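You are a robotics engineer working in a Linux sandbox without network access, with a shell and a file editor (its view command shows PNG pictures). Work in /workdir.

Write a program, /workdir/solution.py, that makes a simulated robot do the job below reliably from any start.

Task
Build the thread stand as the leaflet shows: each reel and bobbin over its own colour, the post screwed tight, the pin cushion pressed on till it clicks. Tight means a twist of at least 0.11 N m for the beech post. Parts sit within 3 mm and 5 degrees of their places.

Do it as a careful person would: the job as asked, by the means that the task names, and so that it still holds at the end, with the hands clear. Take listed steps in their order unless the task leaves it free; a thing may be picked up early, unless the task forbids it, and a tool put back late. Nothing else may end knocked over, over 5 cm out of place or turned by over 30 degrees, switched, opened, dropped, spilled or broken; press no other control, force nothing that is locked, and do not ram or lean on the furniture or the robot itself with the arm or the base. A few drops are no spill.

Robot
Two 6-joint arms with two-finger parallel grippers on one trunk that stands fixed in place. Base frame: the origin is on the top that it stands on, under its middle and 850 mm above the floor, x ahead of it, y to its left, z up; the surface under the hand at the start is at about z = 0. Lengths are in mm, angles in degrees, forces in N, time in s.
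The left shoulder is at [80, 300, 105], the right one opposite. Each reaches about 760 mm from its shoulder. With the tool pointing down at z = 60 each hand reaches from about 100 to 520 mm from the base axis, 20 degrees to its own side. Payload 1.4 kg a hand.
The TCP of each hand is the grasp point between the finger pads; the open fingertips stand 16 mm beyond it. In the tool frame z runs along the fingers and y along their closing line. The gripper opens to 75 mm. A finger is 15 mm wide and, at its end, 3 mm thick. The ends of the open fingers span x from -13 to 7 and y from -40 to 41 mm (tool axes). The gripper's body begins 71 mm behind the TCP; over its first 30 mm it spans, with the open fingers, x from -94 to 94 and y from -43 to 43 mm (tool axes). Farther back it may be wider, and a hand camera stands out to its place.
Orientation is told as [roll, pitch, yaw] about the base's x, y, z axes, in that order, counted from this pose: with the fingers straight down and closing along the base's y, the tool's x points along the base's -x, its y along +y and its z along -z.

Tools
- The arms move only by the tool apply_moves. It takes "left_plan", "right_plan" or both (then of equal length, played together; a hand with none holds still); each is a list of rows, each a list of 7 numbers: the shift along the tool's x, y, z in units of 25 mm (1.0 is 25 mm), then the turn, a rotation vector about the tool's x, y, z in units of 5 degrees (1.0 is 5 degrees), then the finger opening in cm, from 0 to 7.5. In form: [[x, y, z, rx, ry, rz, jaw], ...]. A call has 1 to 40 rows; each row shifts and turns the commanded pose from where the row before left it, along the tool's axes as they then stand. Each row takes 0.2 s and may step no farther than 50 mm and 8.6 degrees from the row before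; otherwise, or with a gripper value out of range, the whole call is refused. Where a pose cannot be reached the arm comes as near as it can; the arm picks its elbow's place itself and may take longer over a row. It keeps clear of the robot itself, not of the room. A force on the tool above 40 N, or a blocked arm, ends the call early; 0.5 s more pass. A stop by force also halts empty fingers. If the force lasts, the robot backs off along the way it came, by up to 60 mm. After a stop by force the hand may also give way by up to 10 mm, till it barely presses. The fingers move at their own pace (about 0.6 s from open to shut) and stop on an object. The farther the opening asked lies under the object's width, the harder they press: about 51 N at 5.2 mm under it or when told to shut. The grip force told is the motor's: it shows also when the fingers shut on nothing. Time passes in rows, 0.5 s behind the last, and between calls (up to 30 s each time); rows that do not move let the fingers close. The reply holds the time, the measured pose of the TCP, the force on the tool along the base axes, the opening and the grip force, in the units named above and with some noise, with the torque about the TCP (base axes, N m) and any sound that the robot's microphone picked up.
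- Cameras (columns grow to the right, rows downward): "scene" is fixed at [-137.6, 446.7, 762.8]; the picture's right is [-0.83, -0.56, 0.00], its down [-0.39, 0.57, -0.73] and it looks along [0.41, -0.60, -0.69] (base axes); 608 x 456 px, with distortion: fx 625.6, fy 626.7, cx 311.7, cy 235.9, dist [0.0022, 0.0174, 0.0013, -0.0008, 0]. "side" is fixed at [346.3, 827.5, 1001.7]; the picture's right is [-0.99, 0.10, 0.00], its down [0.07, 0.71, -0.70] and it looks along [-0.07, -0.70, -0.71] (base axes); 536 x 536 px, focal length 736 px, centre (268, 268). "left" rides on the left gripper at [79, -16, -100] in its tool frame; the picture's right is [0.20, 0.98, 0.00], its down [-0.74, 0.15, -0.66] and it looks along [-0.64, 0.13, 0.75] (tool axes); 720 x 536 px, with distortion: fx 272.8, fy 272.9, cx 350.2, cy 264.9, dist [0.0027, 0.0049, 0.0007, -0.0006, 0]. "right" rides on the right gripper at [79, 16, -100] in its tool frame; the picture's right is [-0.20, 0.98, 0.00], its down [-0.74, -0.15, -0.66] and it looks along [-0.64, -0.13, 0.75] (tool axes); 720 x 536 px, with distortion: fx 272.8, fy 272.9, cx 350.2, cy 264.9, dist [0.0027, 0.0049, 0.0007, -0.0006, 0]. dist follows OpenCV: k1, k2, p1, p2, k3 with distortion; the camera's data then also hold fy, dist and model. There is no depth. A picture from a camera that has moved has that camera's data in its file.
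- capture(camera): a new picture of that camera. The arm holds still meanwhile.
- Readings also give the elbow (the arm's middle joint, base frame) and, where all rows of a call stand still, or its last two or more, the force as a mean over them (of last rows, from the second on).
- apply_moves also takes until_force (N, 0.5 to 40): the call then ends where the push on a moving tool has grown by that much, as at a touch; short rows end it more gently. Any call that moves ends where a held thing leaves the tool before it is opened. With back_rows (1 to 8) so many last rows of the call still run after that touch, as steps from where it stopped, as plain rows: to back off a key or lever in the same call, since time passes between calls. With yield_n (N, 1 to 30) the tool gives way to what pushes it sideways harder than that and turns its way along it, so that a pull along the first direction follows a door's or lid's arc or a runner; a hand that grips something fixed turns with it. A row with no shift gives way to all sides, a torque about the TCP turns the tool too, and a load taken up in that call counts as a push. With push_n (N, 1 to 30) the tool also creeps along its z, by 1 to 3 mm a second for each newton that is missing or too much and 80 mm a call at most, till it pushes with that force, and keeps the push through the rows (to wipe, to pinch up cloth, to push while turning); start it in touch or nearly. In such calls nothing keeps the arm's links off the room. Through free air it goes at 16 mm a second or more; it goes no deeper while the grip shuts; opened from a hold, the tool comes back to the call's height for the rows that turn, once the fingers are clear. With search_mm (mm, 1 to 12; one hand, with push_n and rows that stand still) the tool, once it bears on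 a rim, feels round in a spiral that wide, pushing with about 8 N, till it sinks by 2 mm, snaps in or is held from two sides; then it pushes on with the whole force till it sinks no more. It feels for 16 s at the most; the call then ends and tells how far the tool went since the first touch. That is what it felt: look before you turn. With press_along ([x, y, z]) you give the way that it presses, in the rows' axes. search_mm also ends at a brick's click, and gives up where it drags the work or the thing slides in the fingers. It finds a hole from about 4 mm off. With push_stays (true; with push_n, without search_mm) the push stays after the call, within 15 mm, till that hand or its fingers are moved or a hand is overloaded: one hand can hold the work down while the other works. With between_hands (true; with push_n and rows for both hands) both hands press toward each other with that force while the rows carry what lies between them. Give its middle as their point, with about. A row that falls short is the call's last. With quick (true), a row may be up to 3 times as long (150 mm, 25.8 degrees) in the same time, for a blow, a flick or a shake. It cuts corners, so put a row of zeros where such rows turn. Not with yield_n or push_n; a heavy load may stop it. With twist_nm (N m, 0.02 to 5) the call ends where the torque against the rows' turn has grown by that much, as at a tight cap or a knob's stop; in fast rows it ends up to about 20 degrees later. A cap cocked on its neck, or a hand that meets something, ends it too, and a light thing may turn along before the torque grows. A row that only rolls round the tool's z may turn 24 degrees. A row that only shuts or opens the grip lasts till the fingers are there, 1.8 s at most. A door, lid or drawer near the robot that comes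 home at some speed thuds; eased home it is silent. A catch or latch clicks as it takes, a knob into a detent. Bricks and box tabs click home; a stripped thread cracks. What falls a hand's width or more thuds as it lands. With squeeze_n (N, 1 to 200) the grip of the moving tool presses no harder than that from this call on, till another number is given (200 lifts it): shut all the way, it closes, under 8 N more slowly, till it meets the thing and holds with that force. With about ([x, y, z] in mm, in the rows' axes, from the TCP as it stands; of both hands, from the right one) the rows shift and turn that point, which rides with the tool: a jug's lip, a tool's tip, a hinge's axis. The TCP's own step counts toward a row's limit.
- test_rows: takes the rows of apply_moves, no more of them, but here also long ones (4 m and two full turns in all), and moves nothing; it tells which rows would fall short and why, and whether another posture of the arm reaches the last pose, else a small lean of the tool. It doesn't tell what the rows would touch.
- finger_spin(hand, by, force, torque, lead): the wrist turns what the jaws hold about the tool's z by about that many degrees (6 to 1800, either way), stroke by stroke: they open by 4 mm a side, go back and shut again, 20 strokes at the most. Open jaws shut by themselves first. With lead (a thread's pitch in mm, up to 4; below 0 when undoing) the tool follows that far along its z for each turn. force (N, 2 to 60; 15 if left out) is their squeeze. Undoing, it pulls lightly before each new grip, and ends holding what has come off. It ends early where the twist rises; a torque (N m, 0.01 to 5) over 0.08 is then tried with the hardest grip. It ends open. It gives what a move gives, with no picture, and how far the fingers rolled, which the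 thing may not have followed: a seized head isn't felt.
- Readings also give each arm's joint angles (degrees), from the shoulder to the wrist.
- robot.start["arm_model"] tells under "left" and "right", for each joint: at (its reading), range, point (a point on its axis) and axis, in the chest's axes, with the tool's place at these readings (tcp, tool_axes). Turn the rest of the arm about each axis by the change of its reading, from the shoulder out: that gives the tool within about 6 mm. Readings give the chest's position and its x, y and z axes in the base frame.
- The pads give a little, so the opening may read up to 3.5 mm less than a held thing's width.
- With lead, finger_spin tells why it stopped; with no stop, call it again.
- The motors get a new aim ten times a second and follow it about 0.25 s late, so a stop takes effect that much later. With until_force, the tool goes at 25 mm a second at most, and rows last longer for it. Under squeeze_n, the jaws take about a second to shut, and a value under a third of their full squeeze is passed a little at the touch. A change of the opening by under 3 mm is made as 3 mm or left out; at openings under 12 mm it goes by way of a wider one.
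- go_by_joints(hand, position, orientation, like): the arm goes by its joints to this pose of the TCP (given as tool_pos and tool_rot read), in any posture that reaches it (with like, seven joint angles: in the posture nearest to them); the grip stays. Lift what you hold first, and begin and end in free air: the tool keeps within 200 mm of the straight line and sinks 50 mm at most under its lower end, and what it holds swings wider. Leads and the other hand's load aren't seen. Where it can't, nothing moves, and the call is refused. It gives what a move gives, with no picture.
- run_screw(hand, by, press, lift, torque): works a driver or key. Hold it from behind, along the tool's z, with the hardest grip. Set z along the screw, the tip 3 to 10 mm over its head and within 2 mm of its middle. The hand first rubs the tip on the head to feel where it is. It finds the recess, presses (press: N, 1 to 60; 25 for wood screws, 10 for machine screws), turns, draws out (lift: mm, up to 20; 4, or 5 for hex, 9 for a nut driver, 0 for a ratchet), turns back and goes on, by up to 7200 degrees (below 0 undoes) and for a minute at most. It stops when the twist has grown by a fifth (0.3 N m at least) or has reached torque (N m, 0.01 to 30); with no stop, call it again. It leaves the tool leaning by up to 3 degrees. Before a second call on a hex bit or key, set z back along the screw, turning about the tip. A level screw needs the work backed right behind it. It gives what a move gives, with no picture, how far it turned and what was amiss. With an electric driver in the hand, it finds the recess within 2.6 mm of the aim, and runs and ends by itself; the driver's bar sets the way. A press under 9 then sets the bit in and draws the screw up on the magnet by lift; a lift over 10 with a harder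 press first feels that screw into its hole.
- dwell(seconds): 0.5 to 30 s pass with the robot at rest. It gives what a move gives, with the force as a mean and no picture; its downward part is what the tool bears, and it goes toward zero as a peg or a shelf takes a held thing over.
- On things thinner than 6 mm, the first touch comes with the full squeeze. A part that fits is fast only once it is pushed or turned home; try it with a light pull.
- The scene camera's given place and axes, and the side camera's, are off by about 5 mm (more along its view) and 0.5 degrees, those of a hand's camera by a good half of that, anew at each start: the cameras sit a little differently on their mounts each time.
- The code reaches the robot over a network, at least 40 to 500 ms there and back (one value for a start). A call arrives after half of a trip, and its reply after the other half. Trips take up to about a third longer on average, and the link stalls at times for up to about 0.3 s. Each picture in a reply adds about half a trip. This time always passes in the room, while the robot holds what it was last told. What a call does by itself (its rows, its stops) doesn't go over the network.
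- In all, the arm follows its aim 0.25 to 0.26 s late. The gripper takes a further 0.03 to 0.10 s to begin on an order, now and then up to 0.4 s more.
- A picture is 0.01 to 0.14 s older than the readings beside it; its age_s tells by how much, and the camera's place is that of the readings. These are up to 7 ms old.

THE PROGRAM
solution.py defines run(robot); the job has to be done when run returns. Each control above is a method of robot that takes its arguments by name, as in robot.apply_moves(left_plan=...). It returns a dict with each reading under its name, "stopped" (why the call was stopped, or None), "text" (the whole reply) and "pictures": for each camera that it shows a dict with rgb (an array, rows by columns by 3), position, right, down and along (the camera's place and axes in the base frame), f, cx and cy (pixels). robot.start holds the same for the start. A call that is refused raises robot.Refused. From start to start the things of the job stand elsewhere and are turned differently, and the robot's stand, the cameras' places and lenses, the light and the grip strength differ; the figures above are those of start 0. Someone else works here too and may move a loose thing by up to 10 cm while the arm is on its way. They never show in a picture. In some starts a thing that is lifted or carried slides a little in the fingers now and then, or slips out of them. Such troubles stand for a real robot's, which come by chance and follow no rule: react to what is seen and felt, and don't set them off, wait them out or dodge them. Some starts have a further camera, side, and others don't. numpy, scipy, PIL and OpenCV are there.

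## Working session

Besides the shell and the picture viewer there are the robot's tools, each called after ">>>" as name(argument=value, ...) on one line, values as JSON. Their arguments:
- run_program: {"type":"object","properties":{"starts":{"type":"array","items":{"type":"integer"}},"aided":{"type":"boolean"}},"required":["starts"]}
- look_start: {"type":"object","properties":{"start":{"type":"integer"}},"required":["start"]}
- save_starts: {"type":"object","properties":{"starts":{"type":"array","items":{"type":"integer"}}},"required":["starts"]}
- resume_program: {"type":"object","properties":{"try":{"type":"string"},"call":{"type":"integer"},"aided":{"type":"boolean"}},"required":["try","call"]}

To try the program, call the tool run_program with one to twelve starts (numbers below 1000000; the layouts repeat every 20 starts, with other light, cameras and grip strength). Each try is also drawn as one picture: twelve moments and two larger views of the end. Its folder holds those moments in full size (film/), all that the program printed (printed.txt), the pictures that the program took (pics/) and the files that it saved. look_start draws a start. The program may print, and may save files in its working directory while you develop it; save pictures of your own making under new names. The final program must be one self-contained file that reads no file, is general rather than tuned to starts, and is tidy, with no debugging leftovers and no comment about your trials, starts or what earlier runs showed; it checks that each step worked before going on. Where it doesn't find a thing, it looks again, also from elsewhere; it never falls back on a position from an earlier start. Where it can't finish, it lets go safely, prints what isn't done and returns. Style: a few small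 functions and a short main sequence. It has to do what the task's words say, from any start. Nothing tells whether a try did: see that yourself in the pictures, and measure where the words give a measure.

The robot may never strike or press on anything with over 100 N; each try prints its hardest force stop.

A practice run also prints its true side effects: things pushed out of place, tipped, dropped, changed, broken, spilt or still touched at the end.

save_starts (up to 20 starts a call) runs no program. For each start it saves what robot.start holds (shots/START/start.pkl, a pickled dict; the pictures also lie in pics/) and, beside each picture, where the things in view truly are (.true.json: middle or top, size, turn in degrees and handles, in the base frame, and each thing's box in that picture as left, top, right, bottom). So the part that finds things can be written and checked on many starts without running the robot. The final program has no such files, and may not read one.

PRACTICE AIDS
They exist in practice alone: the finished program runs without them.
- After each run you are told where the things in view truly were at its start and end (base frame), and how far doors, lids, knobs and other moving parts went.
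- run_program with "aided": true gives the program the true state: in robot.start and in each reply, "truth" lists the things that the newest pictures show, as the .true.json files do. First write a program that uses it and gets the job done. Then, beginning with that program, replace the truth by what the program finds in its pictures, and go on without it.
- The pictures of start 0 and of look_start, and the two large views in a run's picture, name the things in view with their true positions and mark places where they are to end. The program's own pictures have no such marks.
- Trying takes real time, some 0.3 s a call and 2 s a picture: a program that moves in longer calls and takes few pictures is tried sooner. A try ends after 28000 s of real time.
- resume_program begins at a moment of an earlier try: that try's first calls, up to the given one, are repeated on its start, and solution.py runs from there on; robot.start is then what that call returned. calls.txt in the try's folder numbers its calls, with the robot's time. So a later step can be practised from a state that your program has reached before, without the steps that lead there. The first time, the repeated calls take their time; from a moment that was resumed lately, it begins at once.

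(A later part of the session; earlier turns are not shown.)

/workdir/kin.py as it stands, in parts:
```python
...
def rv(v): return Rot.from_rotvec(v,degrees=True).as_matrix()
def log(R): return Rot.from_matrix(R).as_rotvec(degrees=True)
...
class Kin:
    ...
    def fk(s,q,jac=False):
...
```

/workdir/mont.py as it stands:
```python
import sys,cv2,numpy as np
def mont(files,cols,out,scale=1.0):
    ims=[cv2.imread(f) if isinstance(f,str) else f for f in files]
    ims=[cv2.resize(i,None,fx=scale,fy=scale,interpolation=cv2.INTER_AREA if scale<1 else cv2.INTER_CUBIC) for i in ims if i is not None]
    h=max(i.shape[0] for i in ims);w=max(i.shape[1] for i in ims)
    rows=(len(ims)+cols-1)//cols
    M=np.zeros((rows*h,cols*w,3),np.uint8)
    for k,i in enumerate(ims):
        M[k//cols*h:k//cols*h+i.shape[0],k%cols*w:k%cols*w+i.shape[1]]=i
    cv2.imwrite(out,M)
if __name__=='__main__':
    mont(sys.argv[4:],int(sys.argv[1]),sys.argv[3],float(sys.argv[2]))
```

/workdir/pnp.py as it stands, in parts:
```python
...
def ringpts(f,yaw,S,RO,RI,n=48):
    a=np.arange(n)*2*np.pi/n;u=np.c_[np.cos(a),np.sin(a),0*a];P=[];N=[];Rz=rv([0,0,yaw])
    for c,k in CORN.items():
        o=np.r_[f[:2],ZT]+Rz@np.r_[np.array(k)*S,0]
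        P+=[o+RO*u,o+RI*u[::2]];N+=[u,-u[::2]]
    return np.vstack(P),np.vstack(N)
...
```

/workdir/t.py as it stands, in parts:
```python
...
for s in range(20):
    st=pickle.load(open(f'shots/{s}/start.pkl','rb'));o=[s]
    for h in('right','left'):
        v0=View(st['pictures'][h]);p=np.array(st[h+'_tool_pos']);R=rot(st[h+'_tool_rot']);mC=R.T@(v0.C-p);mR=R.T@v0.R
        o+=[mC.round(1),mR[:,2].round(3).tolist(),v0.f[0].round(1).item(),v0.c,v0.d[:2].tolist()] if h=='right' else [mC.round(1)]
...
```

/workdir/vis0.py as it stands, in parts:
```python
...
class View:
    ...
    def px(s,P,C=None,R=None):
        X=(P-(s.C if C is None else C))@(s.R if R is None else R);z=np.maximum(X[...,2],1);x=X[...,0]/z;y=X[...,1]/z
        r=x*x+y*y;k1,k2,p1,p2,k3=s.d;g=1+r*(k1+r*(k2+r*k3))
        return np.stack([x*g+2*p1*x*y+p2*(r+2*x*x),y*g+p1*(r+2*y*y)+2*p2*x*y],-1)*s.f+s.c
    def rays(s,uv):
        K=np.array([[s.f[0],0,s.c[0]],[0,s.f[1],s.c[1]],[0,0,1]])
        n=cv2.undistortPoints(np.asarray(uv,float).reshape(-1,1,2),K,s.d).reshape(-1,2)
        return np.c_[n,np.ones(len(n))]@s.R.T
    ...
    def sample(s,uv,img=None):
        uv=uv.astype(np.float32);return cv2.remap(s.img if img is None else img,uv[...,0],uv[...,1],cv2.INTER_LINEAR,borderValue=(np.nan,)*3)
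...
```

View /workdir/v/a.png

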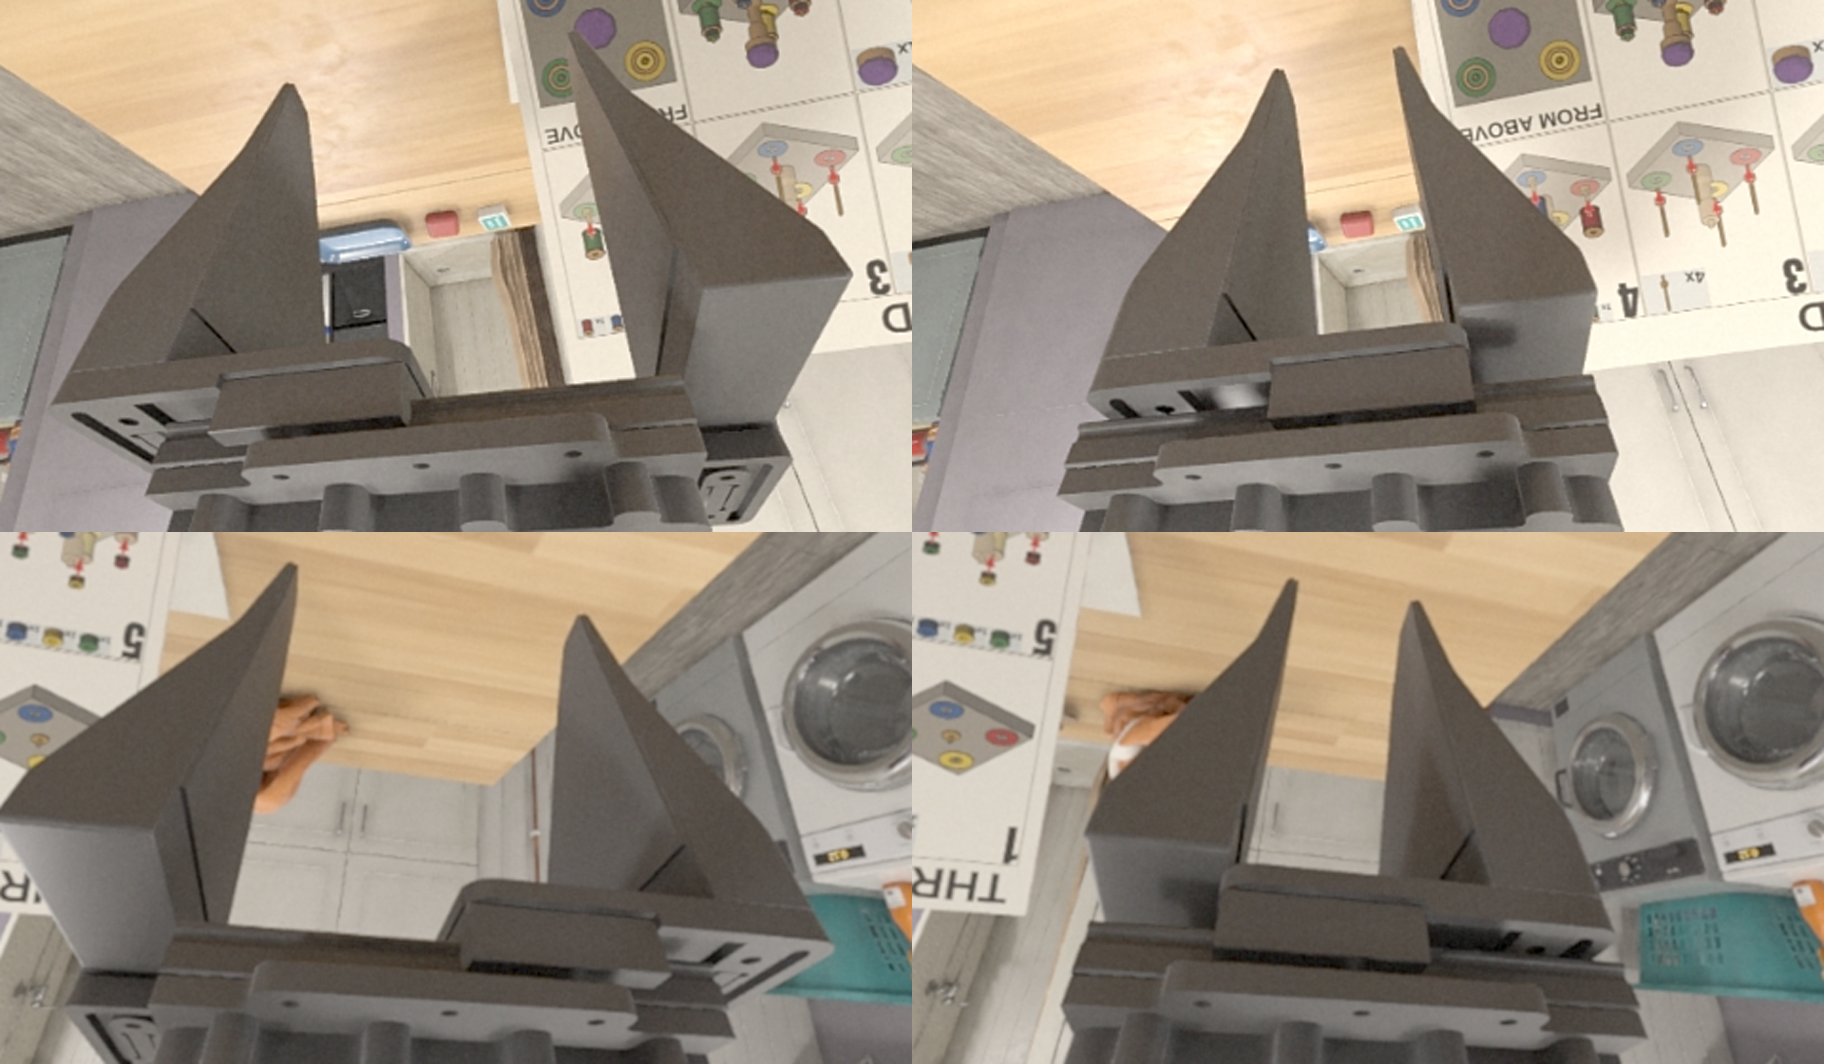

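View /workdir/v/b.png

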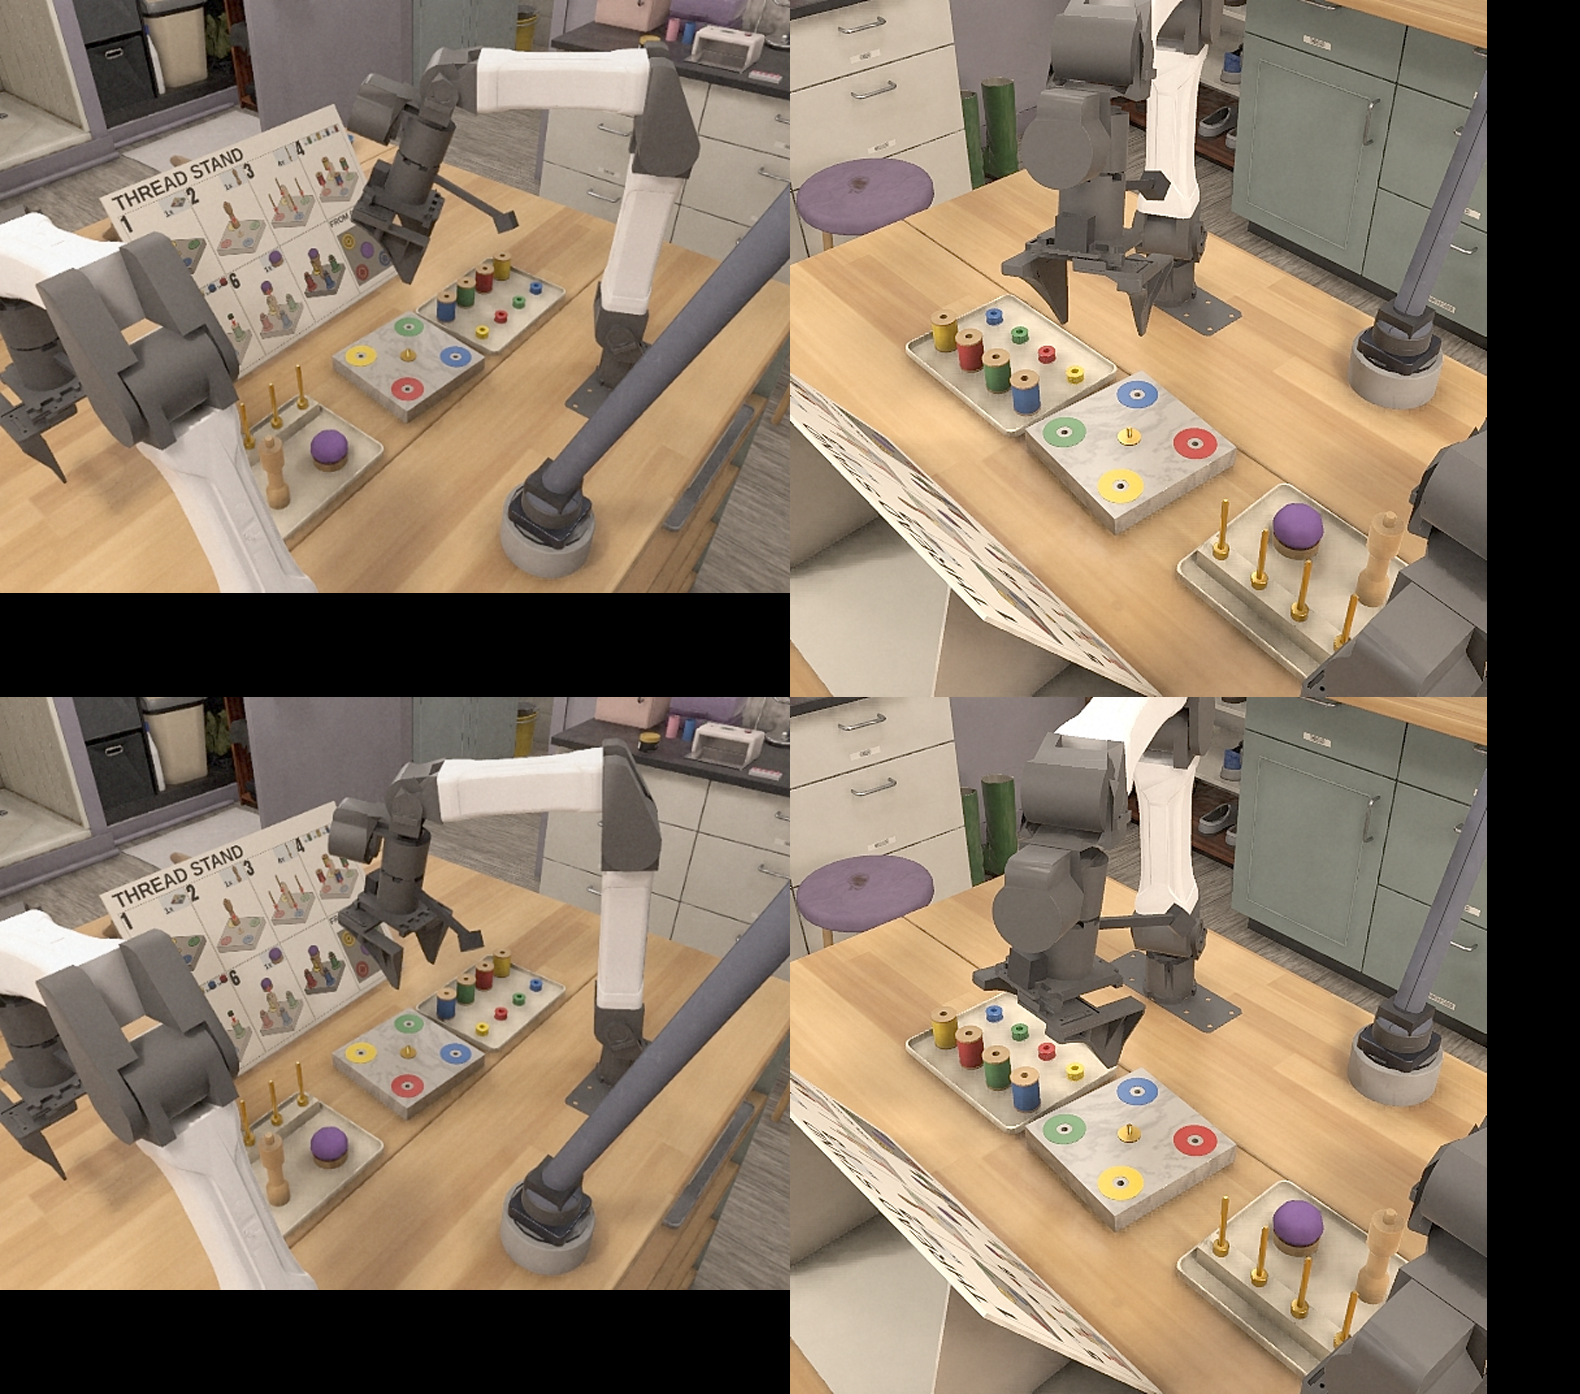

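```bash
cd /workdir; cat > fing.py <<'E'
from vis0 import *
from mont import mont
np.set_printoptions(precision=2,suppress=True,linewidth=200)
mC0=np.array([78.7,16.4,-100.]);al=np.array([-0.643,-0.1335,0.754]);al/=np.linalg.norm(al);ri=np.cross(al,[0,0,-1.]);ri/=np.linalg.norm(ri);ri*=np.sign(ri[1]);mR0=np.c_[ri,np.cross(al,ri),al]
def mount(h):
    if h=='right': return mC0,mR0
    M=np.diag([1,-1,1.]);return M@mC0,M@mR0@np.diag([-1,1,1.])
print(mR0.T)
obs=[]
for s in range(20):
    st=pickle.load(open(f'shots/{s}/start.pkl','rb'))
    for h in('right','left'): obs.append(dict(g=(s,h),h=h,w=75.,v=View(st['pictures'][h])))
for s in (0,10,17):
    L=pickle.load(open(f'runs/003_start{s}/log.pkl','rb'))
    for h in('right','left'):
        for e in [e for e in L if e['kind']=='cap' and e['c']==h][-6:-3]: obs.append(dict(g=(s,h),h=h,w=e['w'],v=View(e['o']['pictures'][h])))
G=sorted({o['g'] for o in obs})
v=[o for o in obs if o['g']==(17,'right')][0]['v']
v.C,v.R=mount('right')
def bp(X,Y,ax,val):
    d=v.rays([[120+X/1.9,190+Y/1.9]])[0];return v.C+d*(val-v.C[ax])/d[ax]
A=[bp(110,297,2,-55),bp(243,152,2,-8),bp(285,85,2,16),bp(295,85,2,16),bp(307,115,2,16),bp(328,320,2,-50)]
B=[bp(630,345,2,-50),bp(572,56,2,16),bp(570,36,2,16),bp(578,32,2,16),bp(615,92,2,-8),bp(825,232,2,-55)]
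V=np.array([A,B]);V[0,:,1]+=37.5;V[1,:,1]-=37.5;print(V)
V[0,3:,1]=0;V[1,:3,1]=0;V0=V.copy()
def pts(V,w,h):
    P=[];T=[]
    for k in(0,1):
        for a,b,n in zip(V[k,:-1],V[k,1:],[(14,8,1,4,14),(14,3,1,8,14)][k]):
            t=(np.arange(n)+1)/(n+1);P.append(a+(b-a)*t[:,None]+[0,(2*k-1)*w/2,0]);T.append(np.tile(b-a,(n,1)))
    P=np.vstack(P);T=np.vstack(T)
    if h=='left': P=P*[1,-1,1];T=-T*[1,-1,1]
    return P,T
def cam(h,x): C,R=mount(h);return C+x[:3],rv(x[3:])@R
def edges(o,V,x,L):
    v=o['v'];v.C,v.R=cam(o['h'],x);P,T=pts(V,o['w'],o['h']);a=v.px(P);t=v.px(P+T*.01)-a;n=np.c_[t[:,1],-t[:,0]];n/=np.linalg.norm(n,axis=1)[:,None]
    s=np.arange(-L-3,L+3.01,.5);pr=v.sample(a[:,None]+s[None,:,None]*n[:,None]).mean(2);lp=np.log(pr+20)
    g=lp[:,4:]-lp[:,:-4];k=np.clip(g[:,4:-4].argmax(1)+6,6,len(s)-7);i=np.arange(len(a))
    A=pr[i,k-5];B=pr[i,k+5];w=pr[i[:,None],k[:,None]+np.arange(-4,5)];e=s[k]-2.25+((w-B[:,None])/(A-B+1e-6)[:,None]).sum(1)*.5
    ok=(B-A>35)&(np.abs(e)<L+1)
    if o['w']<36: ok[41:58]=False
    return ok,a+e[:,None]*n,n
X={g:np.zeros(6) for g in G}
def res(o,V,x):
    ok,E,n=o['E'];P,_=pts(V,o['w'],o['h']);return ((o['v'].px(P[ok],*cam(o['h'],x))-E[ok])*n[ok]).sum(1)
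SIG=np.array([3,3,3,.3,.3,.3])
for L in (16,10,5,3,2,2):
    for g in G:
        os_=[o for o in obs if o['g']==g]
        for o in os_: o['E']=edges(o,V,X[g],L)
        X[g]=least_squares(lambda x:np.r_[np.concatenate([res(o,V,x) for o in os_]),x/SIG*.4],X[g],loss='soft_l1',f_scale=.15*L).x
    if L<=5:
        def un(y):
            W=y[:36].reshape(2,6,3).copy();W[0,3:,1]=0;W[1,:3,1]=0;W[0,2:5,2]=16;W[1,1:4,2]=16;return W
        def f(y):
            W=un(y);x=y[36:].reshape(-1,6)
            return np.r_[np.concatenate([res(o,W,x[G.index(o['g'])]) for o in obs]),(x/SIG*.4).ravel(),(y[:36]-V0.ravel())*.05]
        y=least_squares(f,np.r_[V.ravel(),np.concatenate([X[g] for g in G])],loss='soft_l1',f_scale=.3,max_nfev=6)
        V=un(y.x);X={g:y.x[36+6*i:42+6*i] for i,g in enumerate(G)};print(L,np.median(np.abs(y.fun)))
print(V.round(1).tolist());M=np.array([X[g] for g in G]);print(M[::2].mean(0),M[1::2].mean(0),M.std(0))
for g in G:
    if g[0] in(0,10,17):print(g,X[g])
pickle.dump((V,X),open('fing.pkl','wb'))
ims=[]
for o in obs[-6:]:
    v=o['v'];v.C,v.R=cam(o['h'],X[o['g']]);im=cv2.resize(v.rgb[190:400,150:570,::-1],None,fx=2,fy=2,interpolation=cv2.INTER_CUBIC)
    for u in v.px(pts(V,o['w'],o['h'])[0]): cv2.circle(im,tuple(np.round((u-[150,190]+.25)*2).astype(int)),1,(0,255,0),-1)
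    ims.append(im)
mont([ims[0],ims[2],ims[3],ims[5]],2,'v/a.png')
E
time python3 fing.py
```

```text
[[-0.2   0.98 -0.  ]
 [-0.74 -0.15 -0.66]
 [-0.64 -0.13  0.75]]
[[[ 19.59 -10.09 -55.  ]
  [  6.7   -8.49  -8.  ]
  [  8.3   -2.82  16.  ]
  [  7.75  -0.17  16.  ]
  [ -2.64  -0.75  16.  ]
  [ -1.85  16.85 -50.  ]]

 [[-22.41  -4.   -50.  ]
  [  1.73  -1.43  16.  ]
  [  7.75  -1.71  16.  ]
  [  8.49   0.3   16.  ]
  [  6.59   3.31  -8.  ]
  [ 13.99  18.97 -55.  ]]]
5 0.4956914940472614
3 0.3132894433271879
2 0.21824139890093738
2 0.16629192825118766
[[[11.7, -21.6, -55.3], [9.5, -7.3, -10.6], [10.3, -2.4, 16.0], [9.6, 0.0, 16.0], [-5.4, 0.0, 16.0], [-13.6, 0.0, -49.7]], [[-32.6, 0.0, -45.3], [-4.5, 0.0, 16.0], [10.0, 0.0, 16.0], [9.6, 2.8, 16.0], [9.1, 8.2, -11.3], [10.8, 24.7, -53.6]]]
[ 1.41 -6.03 -0.65 -1.39  0.46 -1.74] [ 1.81  1.99 -1.03  0.33  1.01  0.74] [2.23 4.64 3.5  1.02 0.49 1.74]
(0, 'left') [ 5.15 -2.21 -2.43 -0.45  0.68  0.13]
(0, 'right') [4.48 2.07 0.22 0.29 1.21 0.15]
(10, 'left') [ 1.53 -1.92  2.21 -0.82  0.63 -0.1 ]
(10, 'right') [ 3.8   4.51 -1.56  0.24  1.07  0.22]
(17, 'left') [ 0.17 -2.   -2.09 -0.97  0.82 -0.2 ]
(17, 'right') [ 1.81  3.05 -4.2   0.25  0.49  0.3 ]
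real	0m35.450s
user	0m37.563s
sys	0m0.540s
```

View /workdir/v/a.png

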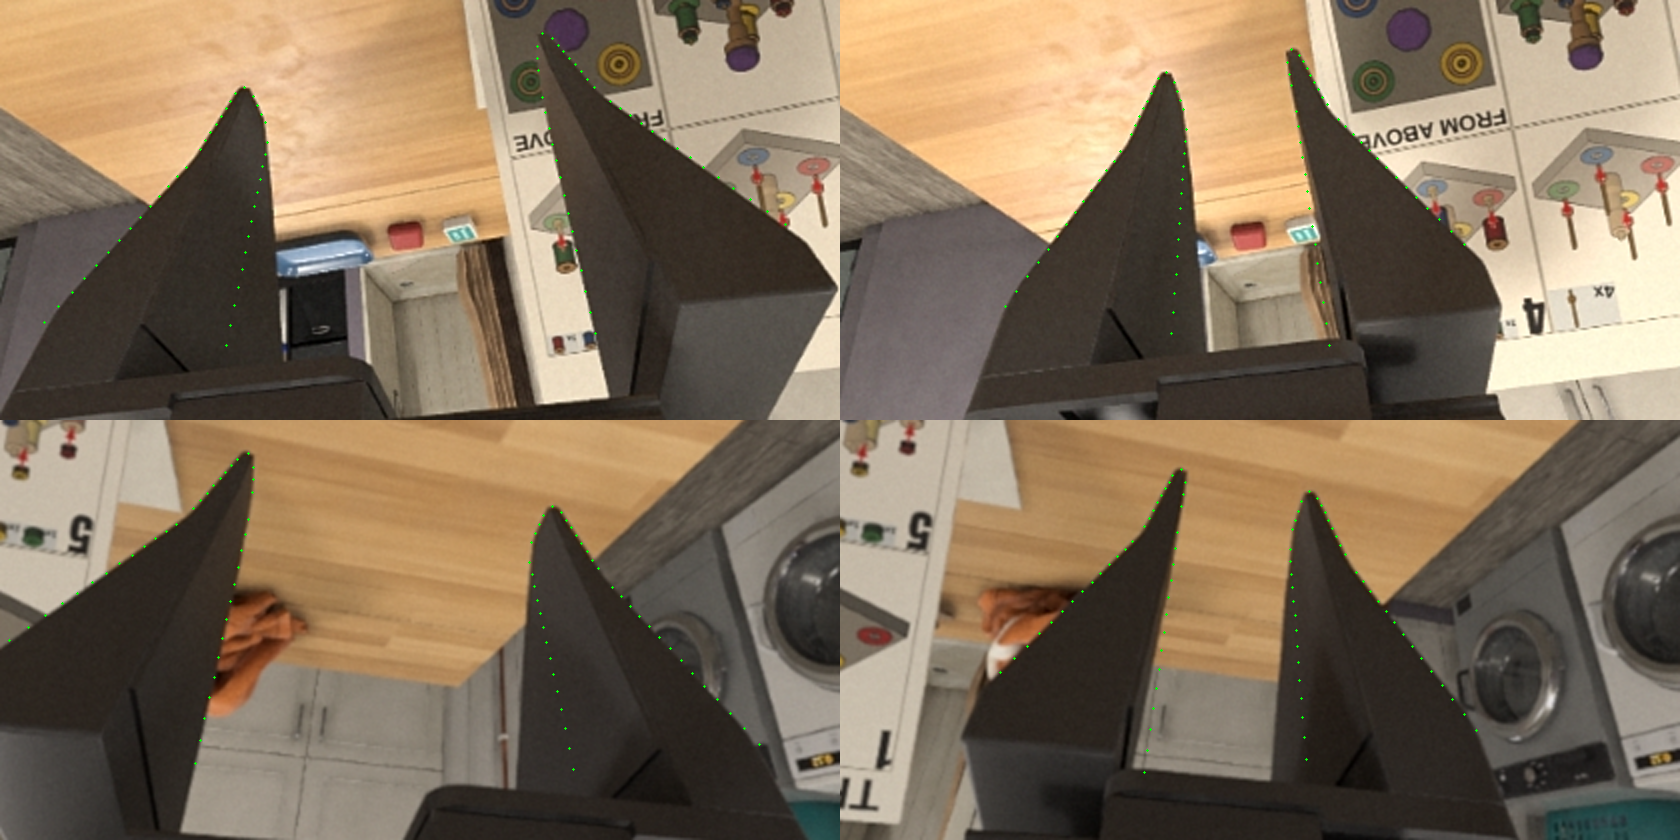

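```bash
cd /workdir; python3 - <<'E'
s=open('fing.py').read()
s=s.replace("bp(307,115,2,16),bp(328,320,2,-50)]","bp(307,115,2,16),bp(328,320,1,-37.5)]").replace("B=[bp(630,345,2,-50)","B=[bp(630,345,1,37.5)")
s=s.replace("for L in (16,10,5,3,2,2):","""def init(g):
    o=[o for o in obs if o['g']==g][0];v=o['v'];P,T=pts(V,75,o['h']);v.C,v.R=mount(o['h']);a=v.px(P);t=v.px(P+T*.01)-a;n=np.c_[t[:,1],-t[:,0]];n/=np.linalg.norm(n,axis=1)[:,None]
    gr=np.log(cv2.GaussianBlur(v.img.mean(2),(0,0),1.5)+20);best=[]
    D=np.stack(np.meshgrid(np.arange(-9,9.1,1),np.arange(-9,9.1,1),np.arange(-9,9.1,3)),-1).reshape(-1,3)@v.R.T
    U=v.px(P[None]-D[:,None]);sc=np.clip(v.sample(U+2.5*n,gr)-v.sample(U-2.5*n,gr),-.3,.5).sum(1)
    X[g]=np.r_[D[sc.argmax()],0,0,0]
for g in G: init(g)
print(np.array([X[g] for g in G])[:,:3].T.round(0))
for L in (5,5,4,3,3,2,2):""")
open('fing.py','w').write(s)
E
time python3 fing.py
```

```text
[[-0.2   0.98 -0.  ]
 [-0.74 -0.15 -0.66]
 [-0.64 -0.13  0.75]]
[[[ 19.59 -10.09 -55.  ]
  [  6.7   -8.49  -8.  ]
  [  8.3   -2.82  16.  ]
  [  7.75  -0.17  16.  ]
  [ -2.64  -0.75  16.  ]
  [-38.5    0.   -27.25]]

 [[-46.07   0.   -38.3 ]
  [  1.73  -1.43  16.  ]
  [  7.75  -1.71  16.  ]
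  [  8.49   0.3   16.  ]
  [  6.59   3.31  -8.  ]
  [ 13.99  18.97 -55.  ]]]
[[ 3.  2.  1. -1.  3.  2.  2.  1.  0. -1. -0.  0.  1. -0. -2.  2. -3.  1. -1.  1. -0.  2. -2.  2. -3. -0.  2. -2. -2. -2. -1.  1.  3. -1. -1. -1. -1. -1. -3. -3.]
 [-1. -1.  2. -2. -1.  0. -0. -2. -0. -3.  1.  1.  4. -1.  1.  0.  2. -2.  0.  0.  1.  2.  1. -2.  2. -1. -1. -5.  0. -3.  0. -3.  0. -4.  1. -0.  1. -2.  2. -5.]
 [-1.  6.  1.  6.  3. -2. -2.  1. -4. 10.  4.  8.  0.  4.  6.  6.  5.  1.  3. -3.  4.  2.  2. -2.  5.  4.  2.  5.  2.  2. -1.  0. -5.  6. -1. -1. -1.  3.  1.  8.]]
5 0.37519537600336783
5 0.2351139338815612
4 0.1466994917359385
3 0.13910570861286387
3 0.11648165232567909
2 0.1152755640417352
2 0.11611608163082046
[[[7.4, -24.3, -54.4], [6.6, -7.3, -10.4], [6.6, -2.7, 16.0], [6.5, 0.0, 16.0], [-5.9, 0.0, 16.0], [-53.4, 0.0, -47.6]], [[-1.1, 0.0, 32.5], [-10.0, 0.0, 16.0], [7.0, 0.0, 16.0], [6.0, 2.9, 16.0], [6.3, 7.5, -10.8], [6.1, 25.0, -52.1]]]
[-0.23 -0.74  0.25 -0.16 -0.04 -0.08] [ 0.42 -0.29  0.85 -0.05  0.05 -0.04] [1.98 1.87 3.11 0.18 0.14 0.18]
(0, 'left') [ 2.92 -1.39 -1.1  -0.06 -0.01  0.09]
(0, 'right') [ 2.59  1.2   1.62 -0.05  0.34  0.11]
(10, 'left') [-0.77 -1.15  3.48 -0.42 -0.06 -0.16]
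(10, 'right') [ 1.76  3.95 -0.39 -0.06  0.29  0.31]
(17, 'left') [-2.03 -1.15 -1.06 -0.6   0.14 -0.21]
(17, 'right') [-0.13  2.04 -3.02 -0.11 -0.28  0.2 ]
real	1m11.441s
user	1m16.935s
sys	0m0.576s
```

View /workdir/v/a.png

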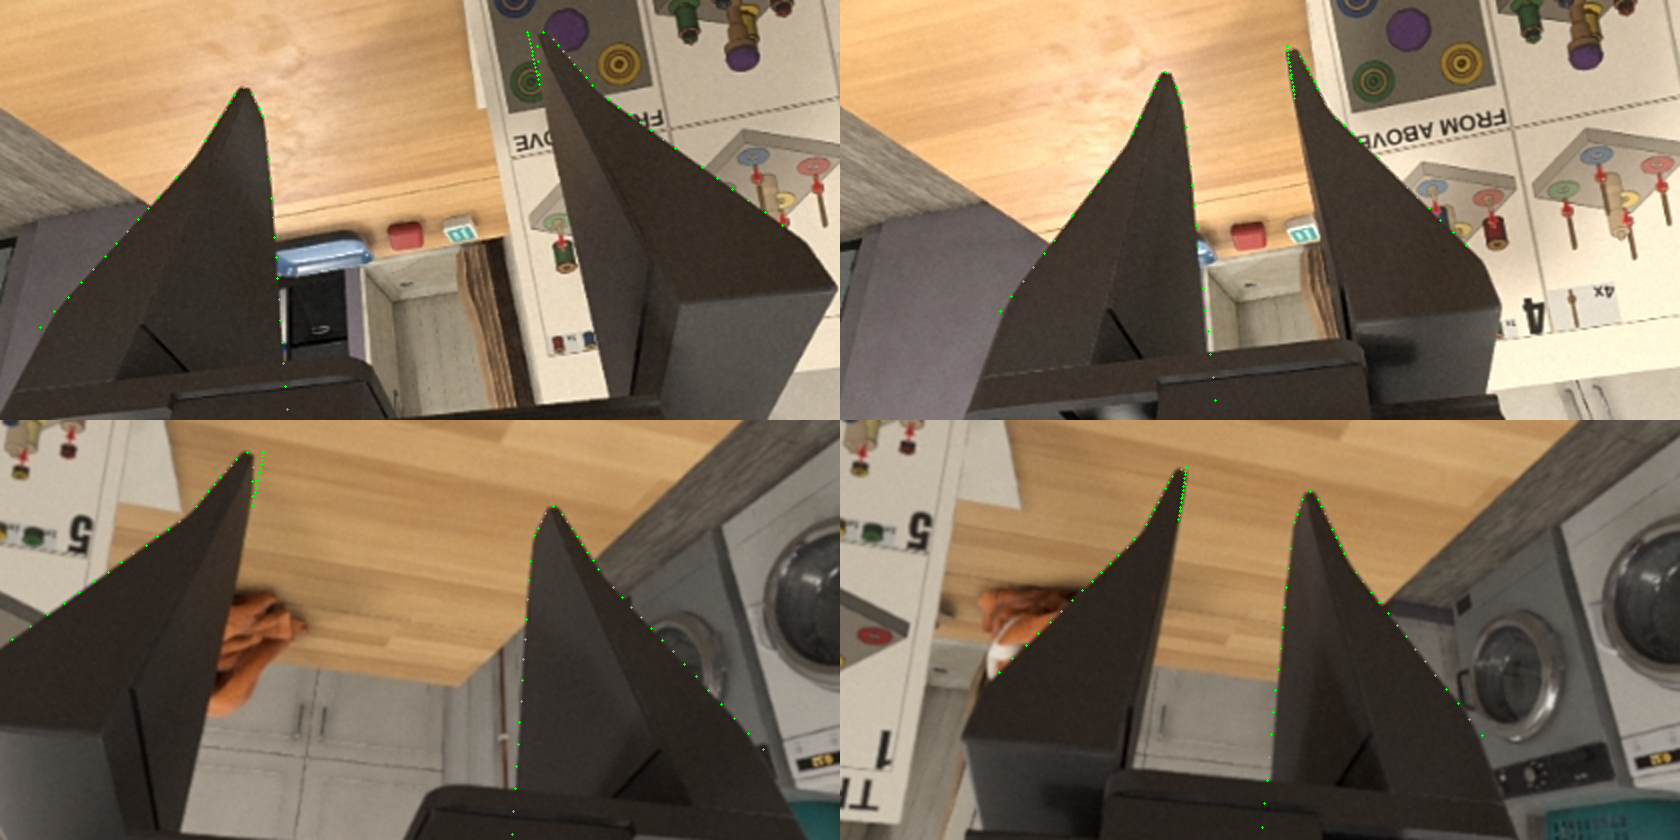

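```bash
cd /workdir; python3 - <<'E'
s=open('fing.py').read()
s=s.replace("V[0,3:,1]=0;V[1,:3,1]=0;V0=V.copy()","""def sym(y):
    A=np.array([[y[0],-y[1],-50],[y[0],-y[2],y[3]],[y[0],-y[4],16],[y[0],0,16],[y[5],0,16],[y[6],y[7],-25]]);return np.array([A,A[::-1]*[1,-1,1]])
Y=np.array([6.5,23,7.4,-10.5,2.8,-6,-36.5,0]);V=sym(Y)""")
a=s.index("        def un(y):");b=s.index("print(V.round(1)")
s=s[:a]+"""        def f(y):
            W=sym(y[:8]);x=y[8:].reshape(-1,6)
            return np.r_[np.concatenate([res(o,W,x[G.index(o['g'])]) for o in obs]),(x/SIG*.4).ravel()]
        y=least_squares(f,np.r_[Y,np.concatenate([X[g] for g in G])],loss='soft_l1',f_scale=.3,max_nfev=6)
        Y=y.x[:8];V=sym(Y);X={g:y.x[8+6*i:14+6*i] for i,g in enumerate(G)};print(L,np.median(np.abs(y.fun)),Y)
"""+s[b:]
s=s.replace("(5,5,4,3,3,2,2)","(5,3,2,2)")
open('fing.py','w').write(s)
E
time python3 fing.py | tail -16
```

```text
  [ 13.99  18.97 -55.  ]]]
[[ 2.  3.  2. -0.  3.  4.  2.  1.  0. -2. -2.  0.  1.  1. -2.  3. -2.  2. -1.  1. -0.  2. -3.  3. -2.  1.  3. -2. -3. -2. -2.  1.  3.  0. -1. -1. -1.  0. -3. -5.]
 [-2.  1.  1. -1. -2.  4. -1. -1. -1. -3.  0.  3.  3.  1.  0.  2.  0. -1. -1.  1.  0.  3.  1. -0.  0.  0. -3. -3. -0. -2. -1. -2. -1. -2.  0.  2. -1. -1.  1. -3.]
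 [-2.  3. -2.  4.  3. -8. -2.  1. -4.  9.  6.  5. -4.  1.  6.  3.  2. -2.  3. -3.  4.  2.  2. -5.  2.  1. -1.  2.  2.  2. -1. -4. -5.  0. -1. -4. -1.  0. -3.  7.]]
5 0.10567478568641503 [  6.19  23.76   7.53 -11.03   2.73  -6.42 -40.95  -1.17]
3 0.09994698945570765 [  6.18  23.75   7.5  -10.99   2.73  -6.58 -41.41  -1.35]
2 0.09940240323706562 [  6.2   23.73   7.5  -11.     2.73  -6.57 -41.52  -1.39]
2 0.09816967736196747 [  6.2   23.73   7.5  -11.     2.73  -6.58 -41.54  -1.4 ]
[[[6.2, -23.7, -50.0], [6.2, -7.5, -11.0], [6.2, -2.7, 16.0], [6.2, 0.0, 16.0], [-6.6, 0.0, 16.0], [-41.5, -1.4, -25.0]], [[-41.5, 1.4, -25.0], [-6.6, -0.0, 16.0], [6.2, -0.0, 16.0], [6.2, 2.7, 16.0], [6.2, 7.5, -11.0], [6.2, 23.7, -50.0]]]
[-0.47 -0.54 -0.05 -0.07  0.01  0.01] [ 0.6  -0.32 -0.1  -0.18  0.09 -0.15] [2.38 2.06 3.63 0.26 0.18 0.19]
(0, 'left') [ 2.93 -1.04 -1.44  0.08 -0.07  0.21]
(0, 'right') [ 2.48  0.78  1.25 -0.21  0.35 -0.04]
(10, 'left') [-0.87 -0.68  3.23 -0.26 -0.08  0.01]
(10, 'right') [ 1.7   3.33 -0.89 -0.25  0.32  0.06]
(17, 'left') [-2.21 -0.76 -1.41 -0.45  0.18 -0.07]
(17, 'right') [-0.26  1.54 -3.54 -0.28 -0.23  0.02]
real	0m42.964s
user	0m46.344s
sys	0m0.516s
```

```bash
cd /workdir; cat > t.py <<'E'
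from pnp import *
out=pickle.load(open('pnp.pkl','rb'));V,X=pickle.load(open('fing.pkl','rb'))
mC0=np.array([78.7,16.4,-100.]);al=np.array([-0.643,-0.1335,0.754]);al/=np.linalg.norm(al);ri=np.cross(al,[0,0,-1.]);ri/=np.linalg.norm(ri);ri*=np.sign(ri[1]);mR0=np.c_[ri,np.cross(al,ri),al]
def mount(h):
    if h=='right': return mC0,mR0
    M=np.diag([1,-1,1.]);return M@mC0,M@mR0@np.diag([-1,1,1.])
def torque(k,q):
    p,R,Jm,A,P=k.fk(q,True);M=[(1.5,(P[1]+P[2])/2,2),(1.,(P[2]+P[3])/2,3),(.4,P[4],4),(.9,p-R[:,2]*110,5)]
    return np.array([sum(np.cross(c-P[j],[0,0,-9.81e-3*m])@A[j] for m,c,n in M if j<n) for j in range(6)])
for use in ('o','oc','ob','ocb'):
 print(use)
 for run,res in out.items():
    s=int(run.split("start")[1]);st=pickle.load(open(f'shots/{s}/start.pkl','rb'));D=[]
    K={h:Kin(st,h) for h in('left','right')}
    for r in res:
        h=r['e']['h'];q=r['e']['q'];P,_=ringpts(r['f'],r['yaw'],S,RO,RI);v=r['px']
        g=lambda x:((v.px(P[r['ok']],r['C0']+x[:3],rv(x[3:])@r['Rc0'])-r['E'][r['ok']])*r['n'][r['ok']]).sum(1)
        Jm=np.array([(g(r['x']+1e-3*e)-g(r['x']))/1e-3 for e in np.eye(6)]).T/.5
        p,R,Jq,_,_=K[h].fk(q,True);C=r['C0']+r['x'][:3]
        Jq=Jq.copy();Jq[:3]+=np.cross(Jq[3:].T,C-p).T*np.pi/180
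        cov=np.linalg.inv(Jm.T@Jm)+Jq@Jq.T*.1**2
        D.append((h,q,torque(K[h],q),np.clip((r['e']['qc']-q)/.2,-1,1),C,rv(r['x'][3:])@r['Rc0'],np.linalg.cholesky(np.linalg.inv(cov)).T,r['f']))
    def f(y,raw=False):
        o=[]
        for h,q,tau,sg,C,Rc,W,fc in D:
            z=y[4:28] if h=='left' else y[28:]
            qt=q+z[:6]+('c' in use)*z[6:12]*tau+('b' in use)*z[12:18]*sg;p,R=K[h].fk(qt);mC,mR=mount(h);x=X[s,h]+z[18:]
            Cm=p+R@(mC+x[:3]);Rm=R@rv(x[3:])@mR;Rz=rv([0,0,y[3]]);C=fc+y[:3]+Rz@(C-fc);Rc=Rz@Rc
            e=np.r_[Cm-C,log(Rm@Rc.T)];o.append(np.r_[e[:3]+np.cross(e[3:]*np.pi/180,fc-C),e[3:]] if raw else W@e)
        if raw: return np.array(o)
        pr=np.r_[[.4,.4,3,.4],np.tile(np.r_[[4]*6,[.5]*6,[.3]*6,[.4]*3,[.2]*3],2)]
        return np.r_[np.concatenate(o),y/pr]
    r=least_squares(f,np.zeros(52));y=r.x
    print(run,'chi',round(np.sqrt((r.fun**2).mean()),2),'foot',y[:4],'rms at foot',f(y,True).std(0))
    if use=='ocb':
      for z in(y[4:28],y[28:]):print('    off',z[:6],'c',z[7:11],'b',z[12:18],'m',z[18:])
print(D[0][2])
E
python3 t.py
```

```text
o
003_start0 chi 1.51 foot [-2.02  0.25 -3.68  0.58] rms at foot [1.56 1.55 1.42 0.17 0.25 0.2 ]
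003_start17 chi 0.88 foot [-0.21 -0.29  3.69 -0.28] rms at foot [1.07 1.08 0.56 0.15 0.11 0.27]
003_start10 chi 0.91 foot [1.   0.03 6.38 0.08] rms at foot [1.01 0.62 0.71 0.14 0.17 0.2 ]
oc
003_start0 chi 1.36 foot [-1.49  0.36 -3.07  0.81] rms at foot [1.34 1.61 0.55 0.25 0.14 0.2 ]
003_start17 chi 0.87 foot [-0.24 -0.24  3.63 -0.29] rms at foot [1.07 1.04 0.5  0.13 0.11 0.27]
003_start10 chi 0.86 foot [ 0.67 -0.29  4.97 -0.01] rms at foot [0.98 0.61 0.57 0.12 0.17 0.2 ]
ob
003_start0 chi 1.27 foot [-1.69  0.36 -3.74  0.59] rms at foot [1.   1.24 1.17 0.17 0.24 0.11]
003_start17 chi 0.63 foot [-0.06 -0.06  2.83 -0.32] rms at foot [0.63 0.72 0.57 0.14 0.09 0.11]
003_start10 chi 0.73 foot [ 0.76 -0.13  5.57  0.06] rms at foot [0.59 0.43 0.61 0.13 0.13 0.13]
ocb
003_start0 chi 1.16 foot [-1.34  0.46 -3.55  0.82] rms at foot [0.76 1.26 0.59 0.24 0.13 0.11]
    off [-1.3   2.19 -2.14  2.6   1.44 -0.17] c [-0.02  0.39  0.45  0.17] b [-0.23 -0.11 -0.03 -0.04 -0.17 -0.18] m [-0.74  0.07 -0.    0.27  0.31  0.02]
    off [-3.27  5.25 -2.26  4.56 -1.05 -2.97] c [-0.34  0.03 -0.09 -0.5 ] b [-0.19  0.03  0.    0.14  0.13 -0.07] m [ 0.3   0.41 -0.   -0.35 -0.2  -0.21]
003_start17 chi 0.6 foot [-0.12 -0.03  2.59 -0.36] rms at foot [0.6  0.68 0.46 0.13 0.09 0.11]
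    off [ 0.24 -0.71  1.43 -0.23  0.62  1.75] c [ 0.04 -0.17  0.26  0.24] b [-0.16 -0.06 -0.02  0.05 -0.03  0.07] m [ 0.08  0.03  0.1   0.02 -0.2  -0.02]
    off [-0.69 -0.03 -1.18  1.04 -0.76  1.33] c [ 0.08  0.3  -0.01  0.21] b [-0.22 -0.07 -0.02  0.1  -0.02  0.09] m [ 0.27 -0.07 -0.23 -0.05 -0.13  0.06]
003_start10 chi 0.69 foot [ 0.64 -0.22  4.7   0.05] rms at foot [0.54 0.35 0.45 0.11 0.13 0.13]
    off [ 1.47 -0.98  0.46 -2.05  1.75 -0.72] c [ 0.07 -0.    0.53 -0.13] b [-0.16 -0.06  0.01  0.09 -0.1   0.02] m [ 0.22 -0.26 -0.01 -0.   -0.    0.12]
    off [ 0.32 -1.17 -0.28 -0.2   0.89  4.38] c [0.12 0.1  0.2  0.3 ] b [-0.19 -0.07 -0.07 -0.04 -0.12  0.02] m [ 0.1  -0.13 -0.21  0.05 -0.02  0.09]
[ 0.    6.1   4.34 -0.1   0.    0.  ]
```

```bash
cd /workdir
cat > t.py <<'E'
import pickle,numpy as np
np.set_printoptions(precision=2,suppress=True,linewidth=200)
for s in (0,10,17):
    L=[e for e in pickle.load(open(f'runs/003_start{s}/log.pkl','rb')) if e['kind']=='move']
    for h in('left','right'):
        M=[e for e in L if e['h']==h];D=np.array([b['qc']-a['qc'] for a,b in zip(M,M[1:])]);E=np.array([b['qc']-b['q'] for b in M[1:]])
        f=lambda g,sg:np.array([g(E[sg*D[:,j]>2.5,j]) for j in range(6)])
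        print(s,h,'+',f(np.mean,1),f(np.std,1),' -',f(np.mean,-1),f(np.std,-1))
E
python3 t.py
```

```text
0 left + [0.24 1.25 0.4  0.81 0.77 0.7 ] [0.11 0.28 0.55 0.63 0.13 0.27]  - [-0.09 -1.07 -1.34 -0.71 -0.79 -0.64] [0.15 0.27 0.53 0.2  0.11 0.16]
0 right + [0.44 1.16 0.38 0.8  0.76 0.86] [0.18 0.28 0.5  0.39 0.26 0.29]  - [-0.32 -0.76 -1.17 -0.61 -0.85 -0.74] [0.23 0.33 0.42 0.35 0.19 0.22]
10 left + [0.24 1.05 0.84 0.63 0.93 0.89] [0.22 0.62 0.38 0.66 0.17 0.18]  - [-0.08 -1.52 -0.83 -1.13 -0.77 -0.8 ] [0.08 0.44 1.25 0.34 0.11 0.24]
10 right + [0.33 0.89 0.69 0.9  0.73 0.82] [0.15 0.33 0.17 0.27 0.14 0.11]  - [-0.29 -0.63 -1.25 -0.94 -0.79 -0.75] [0.26 0.27 0.41 0.16 0.21 0.16]
17 left + [0.15 1.25 0.68 0.93 0.66 0.8 ] [0.15 0.27 0.26 0.3  0.19 0.18]  - [-0.23 -1.08 -1.3  -0.95 -0.63 -0.67] [0.13 0.3  0.35 0.27 0.2  0.17]
17 right + [0.25 0.77 0.94 0.8  0.74 0.6 ] [0.09 0.13 0.13 0.19 0.14 0.15]  - [-0.4  -0.94 -0.93 -0.93 -0.77 -0.75] [0.17 0.29 0.2  0.2  0.13 0.14]
```

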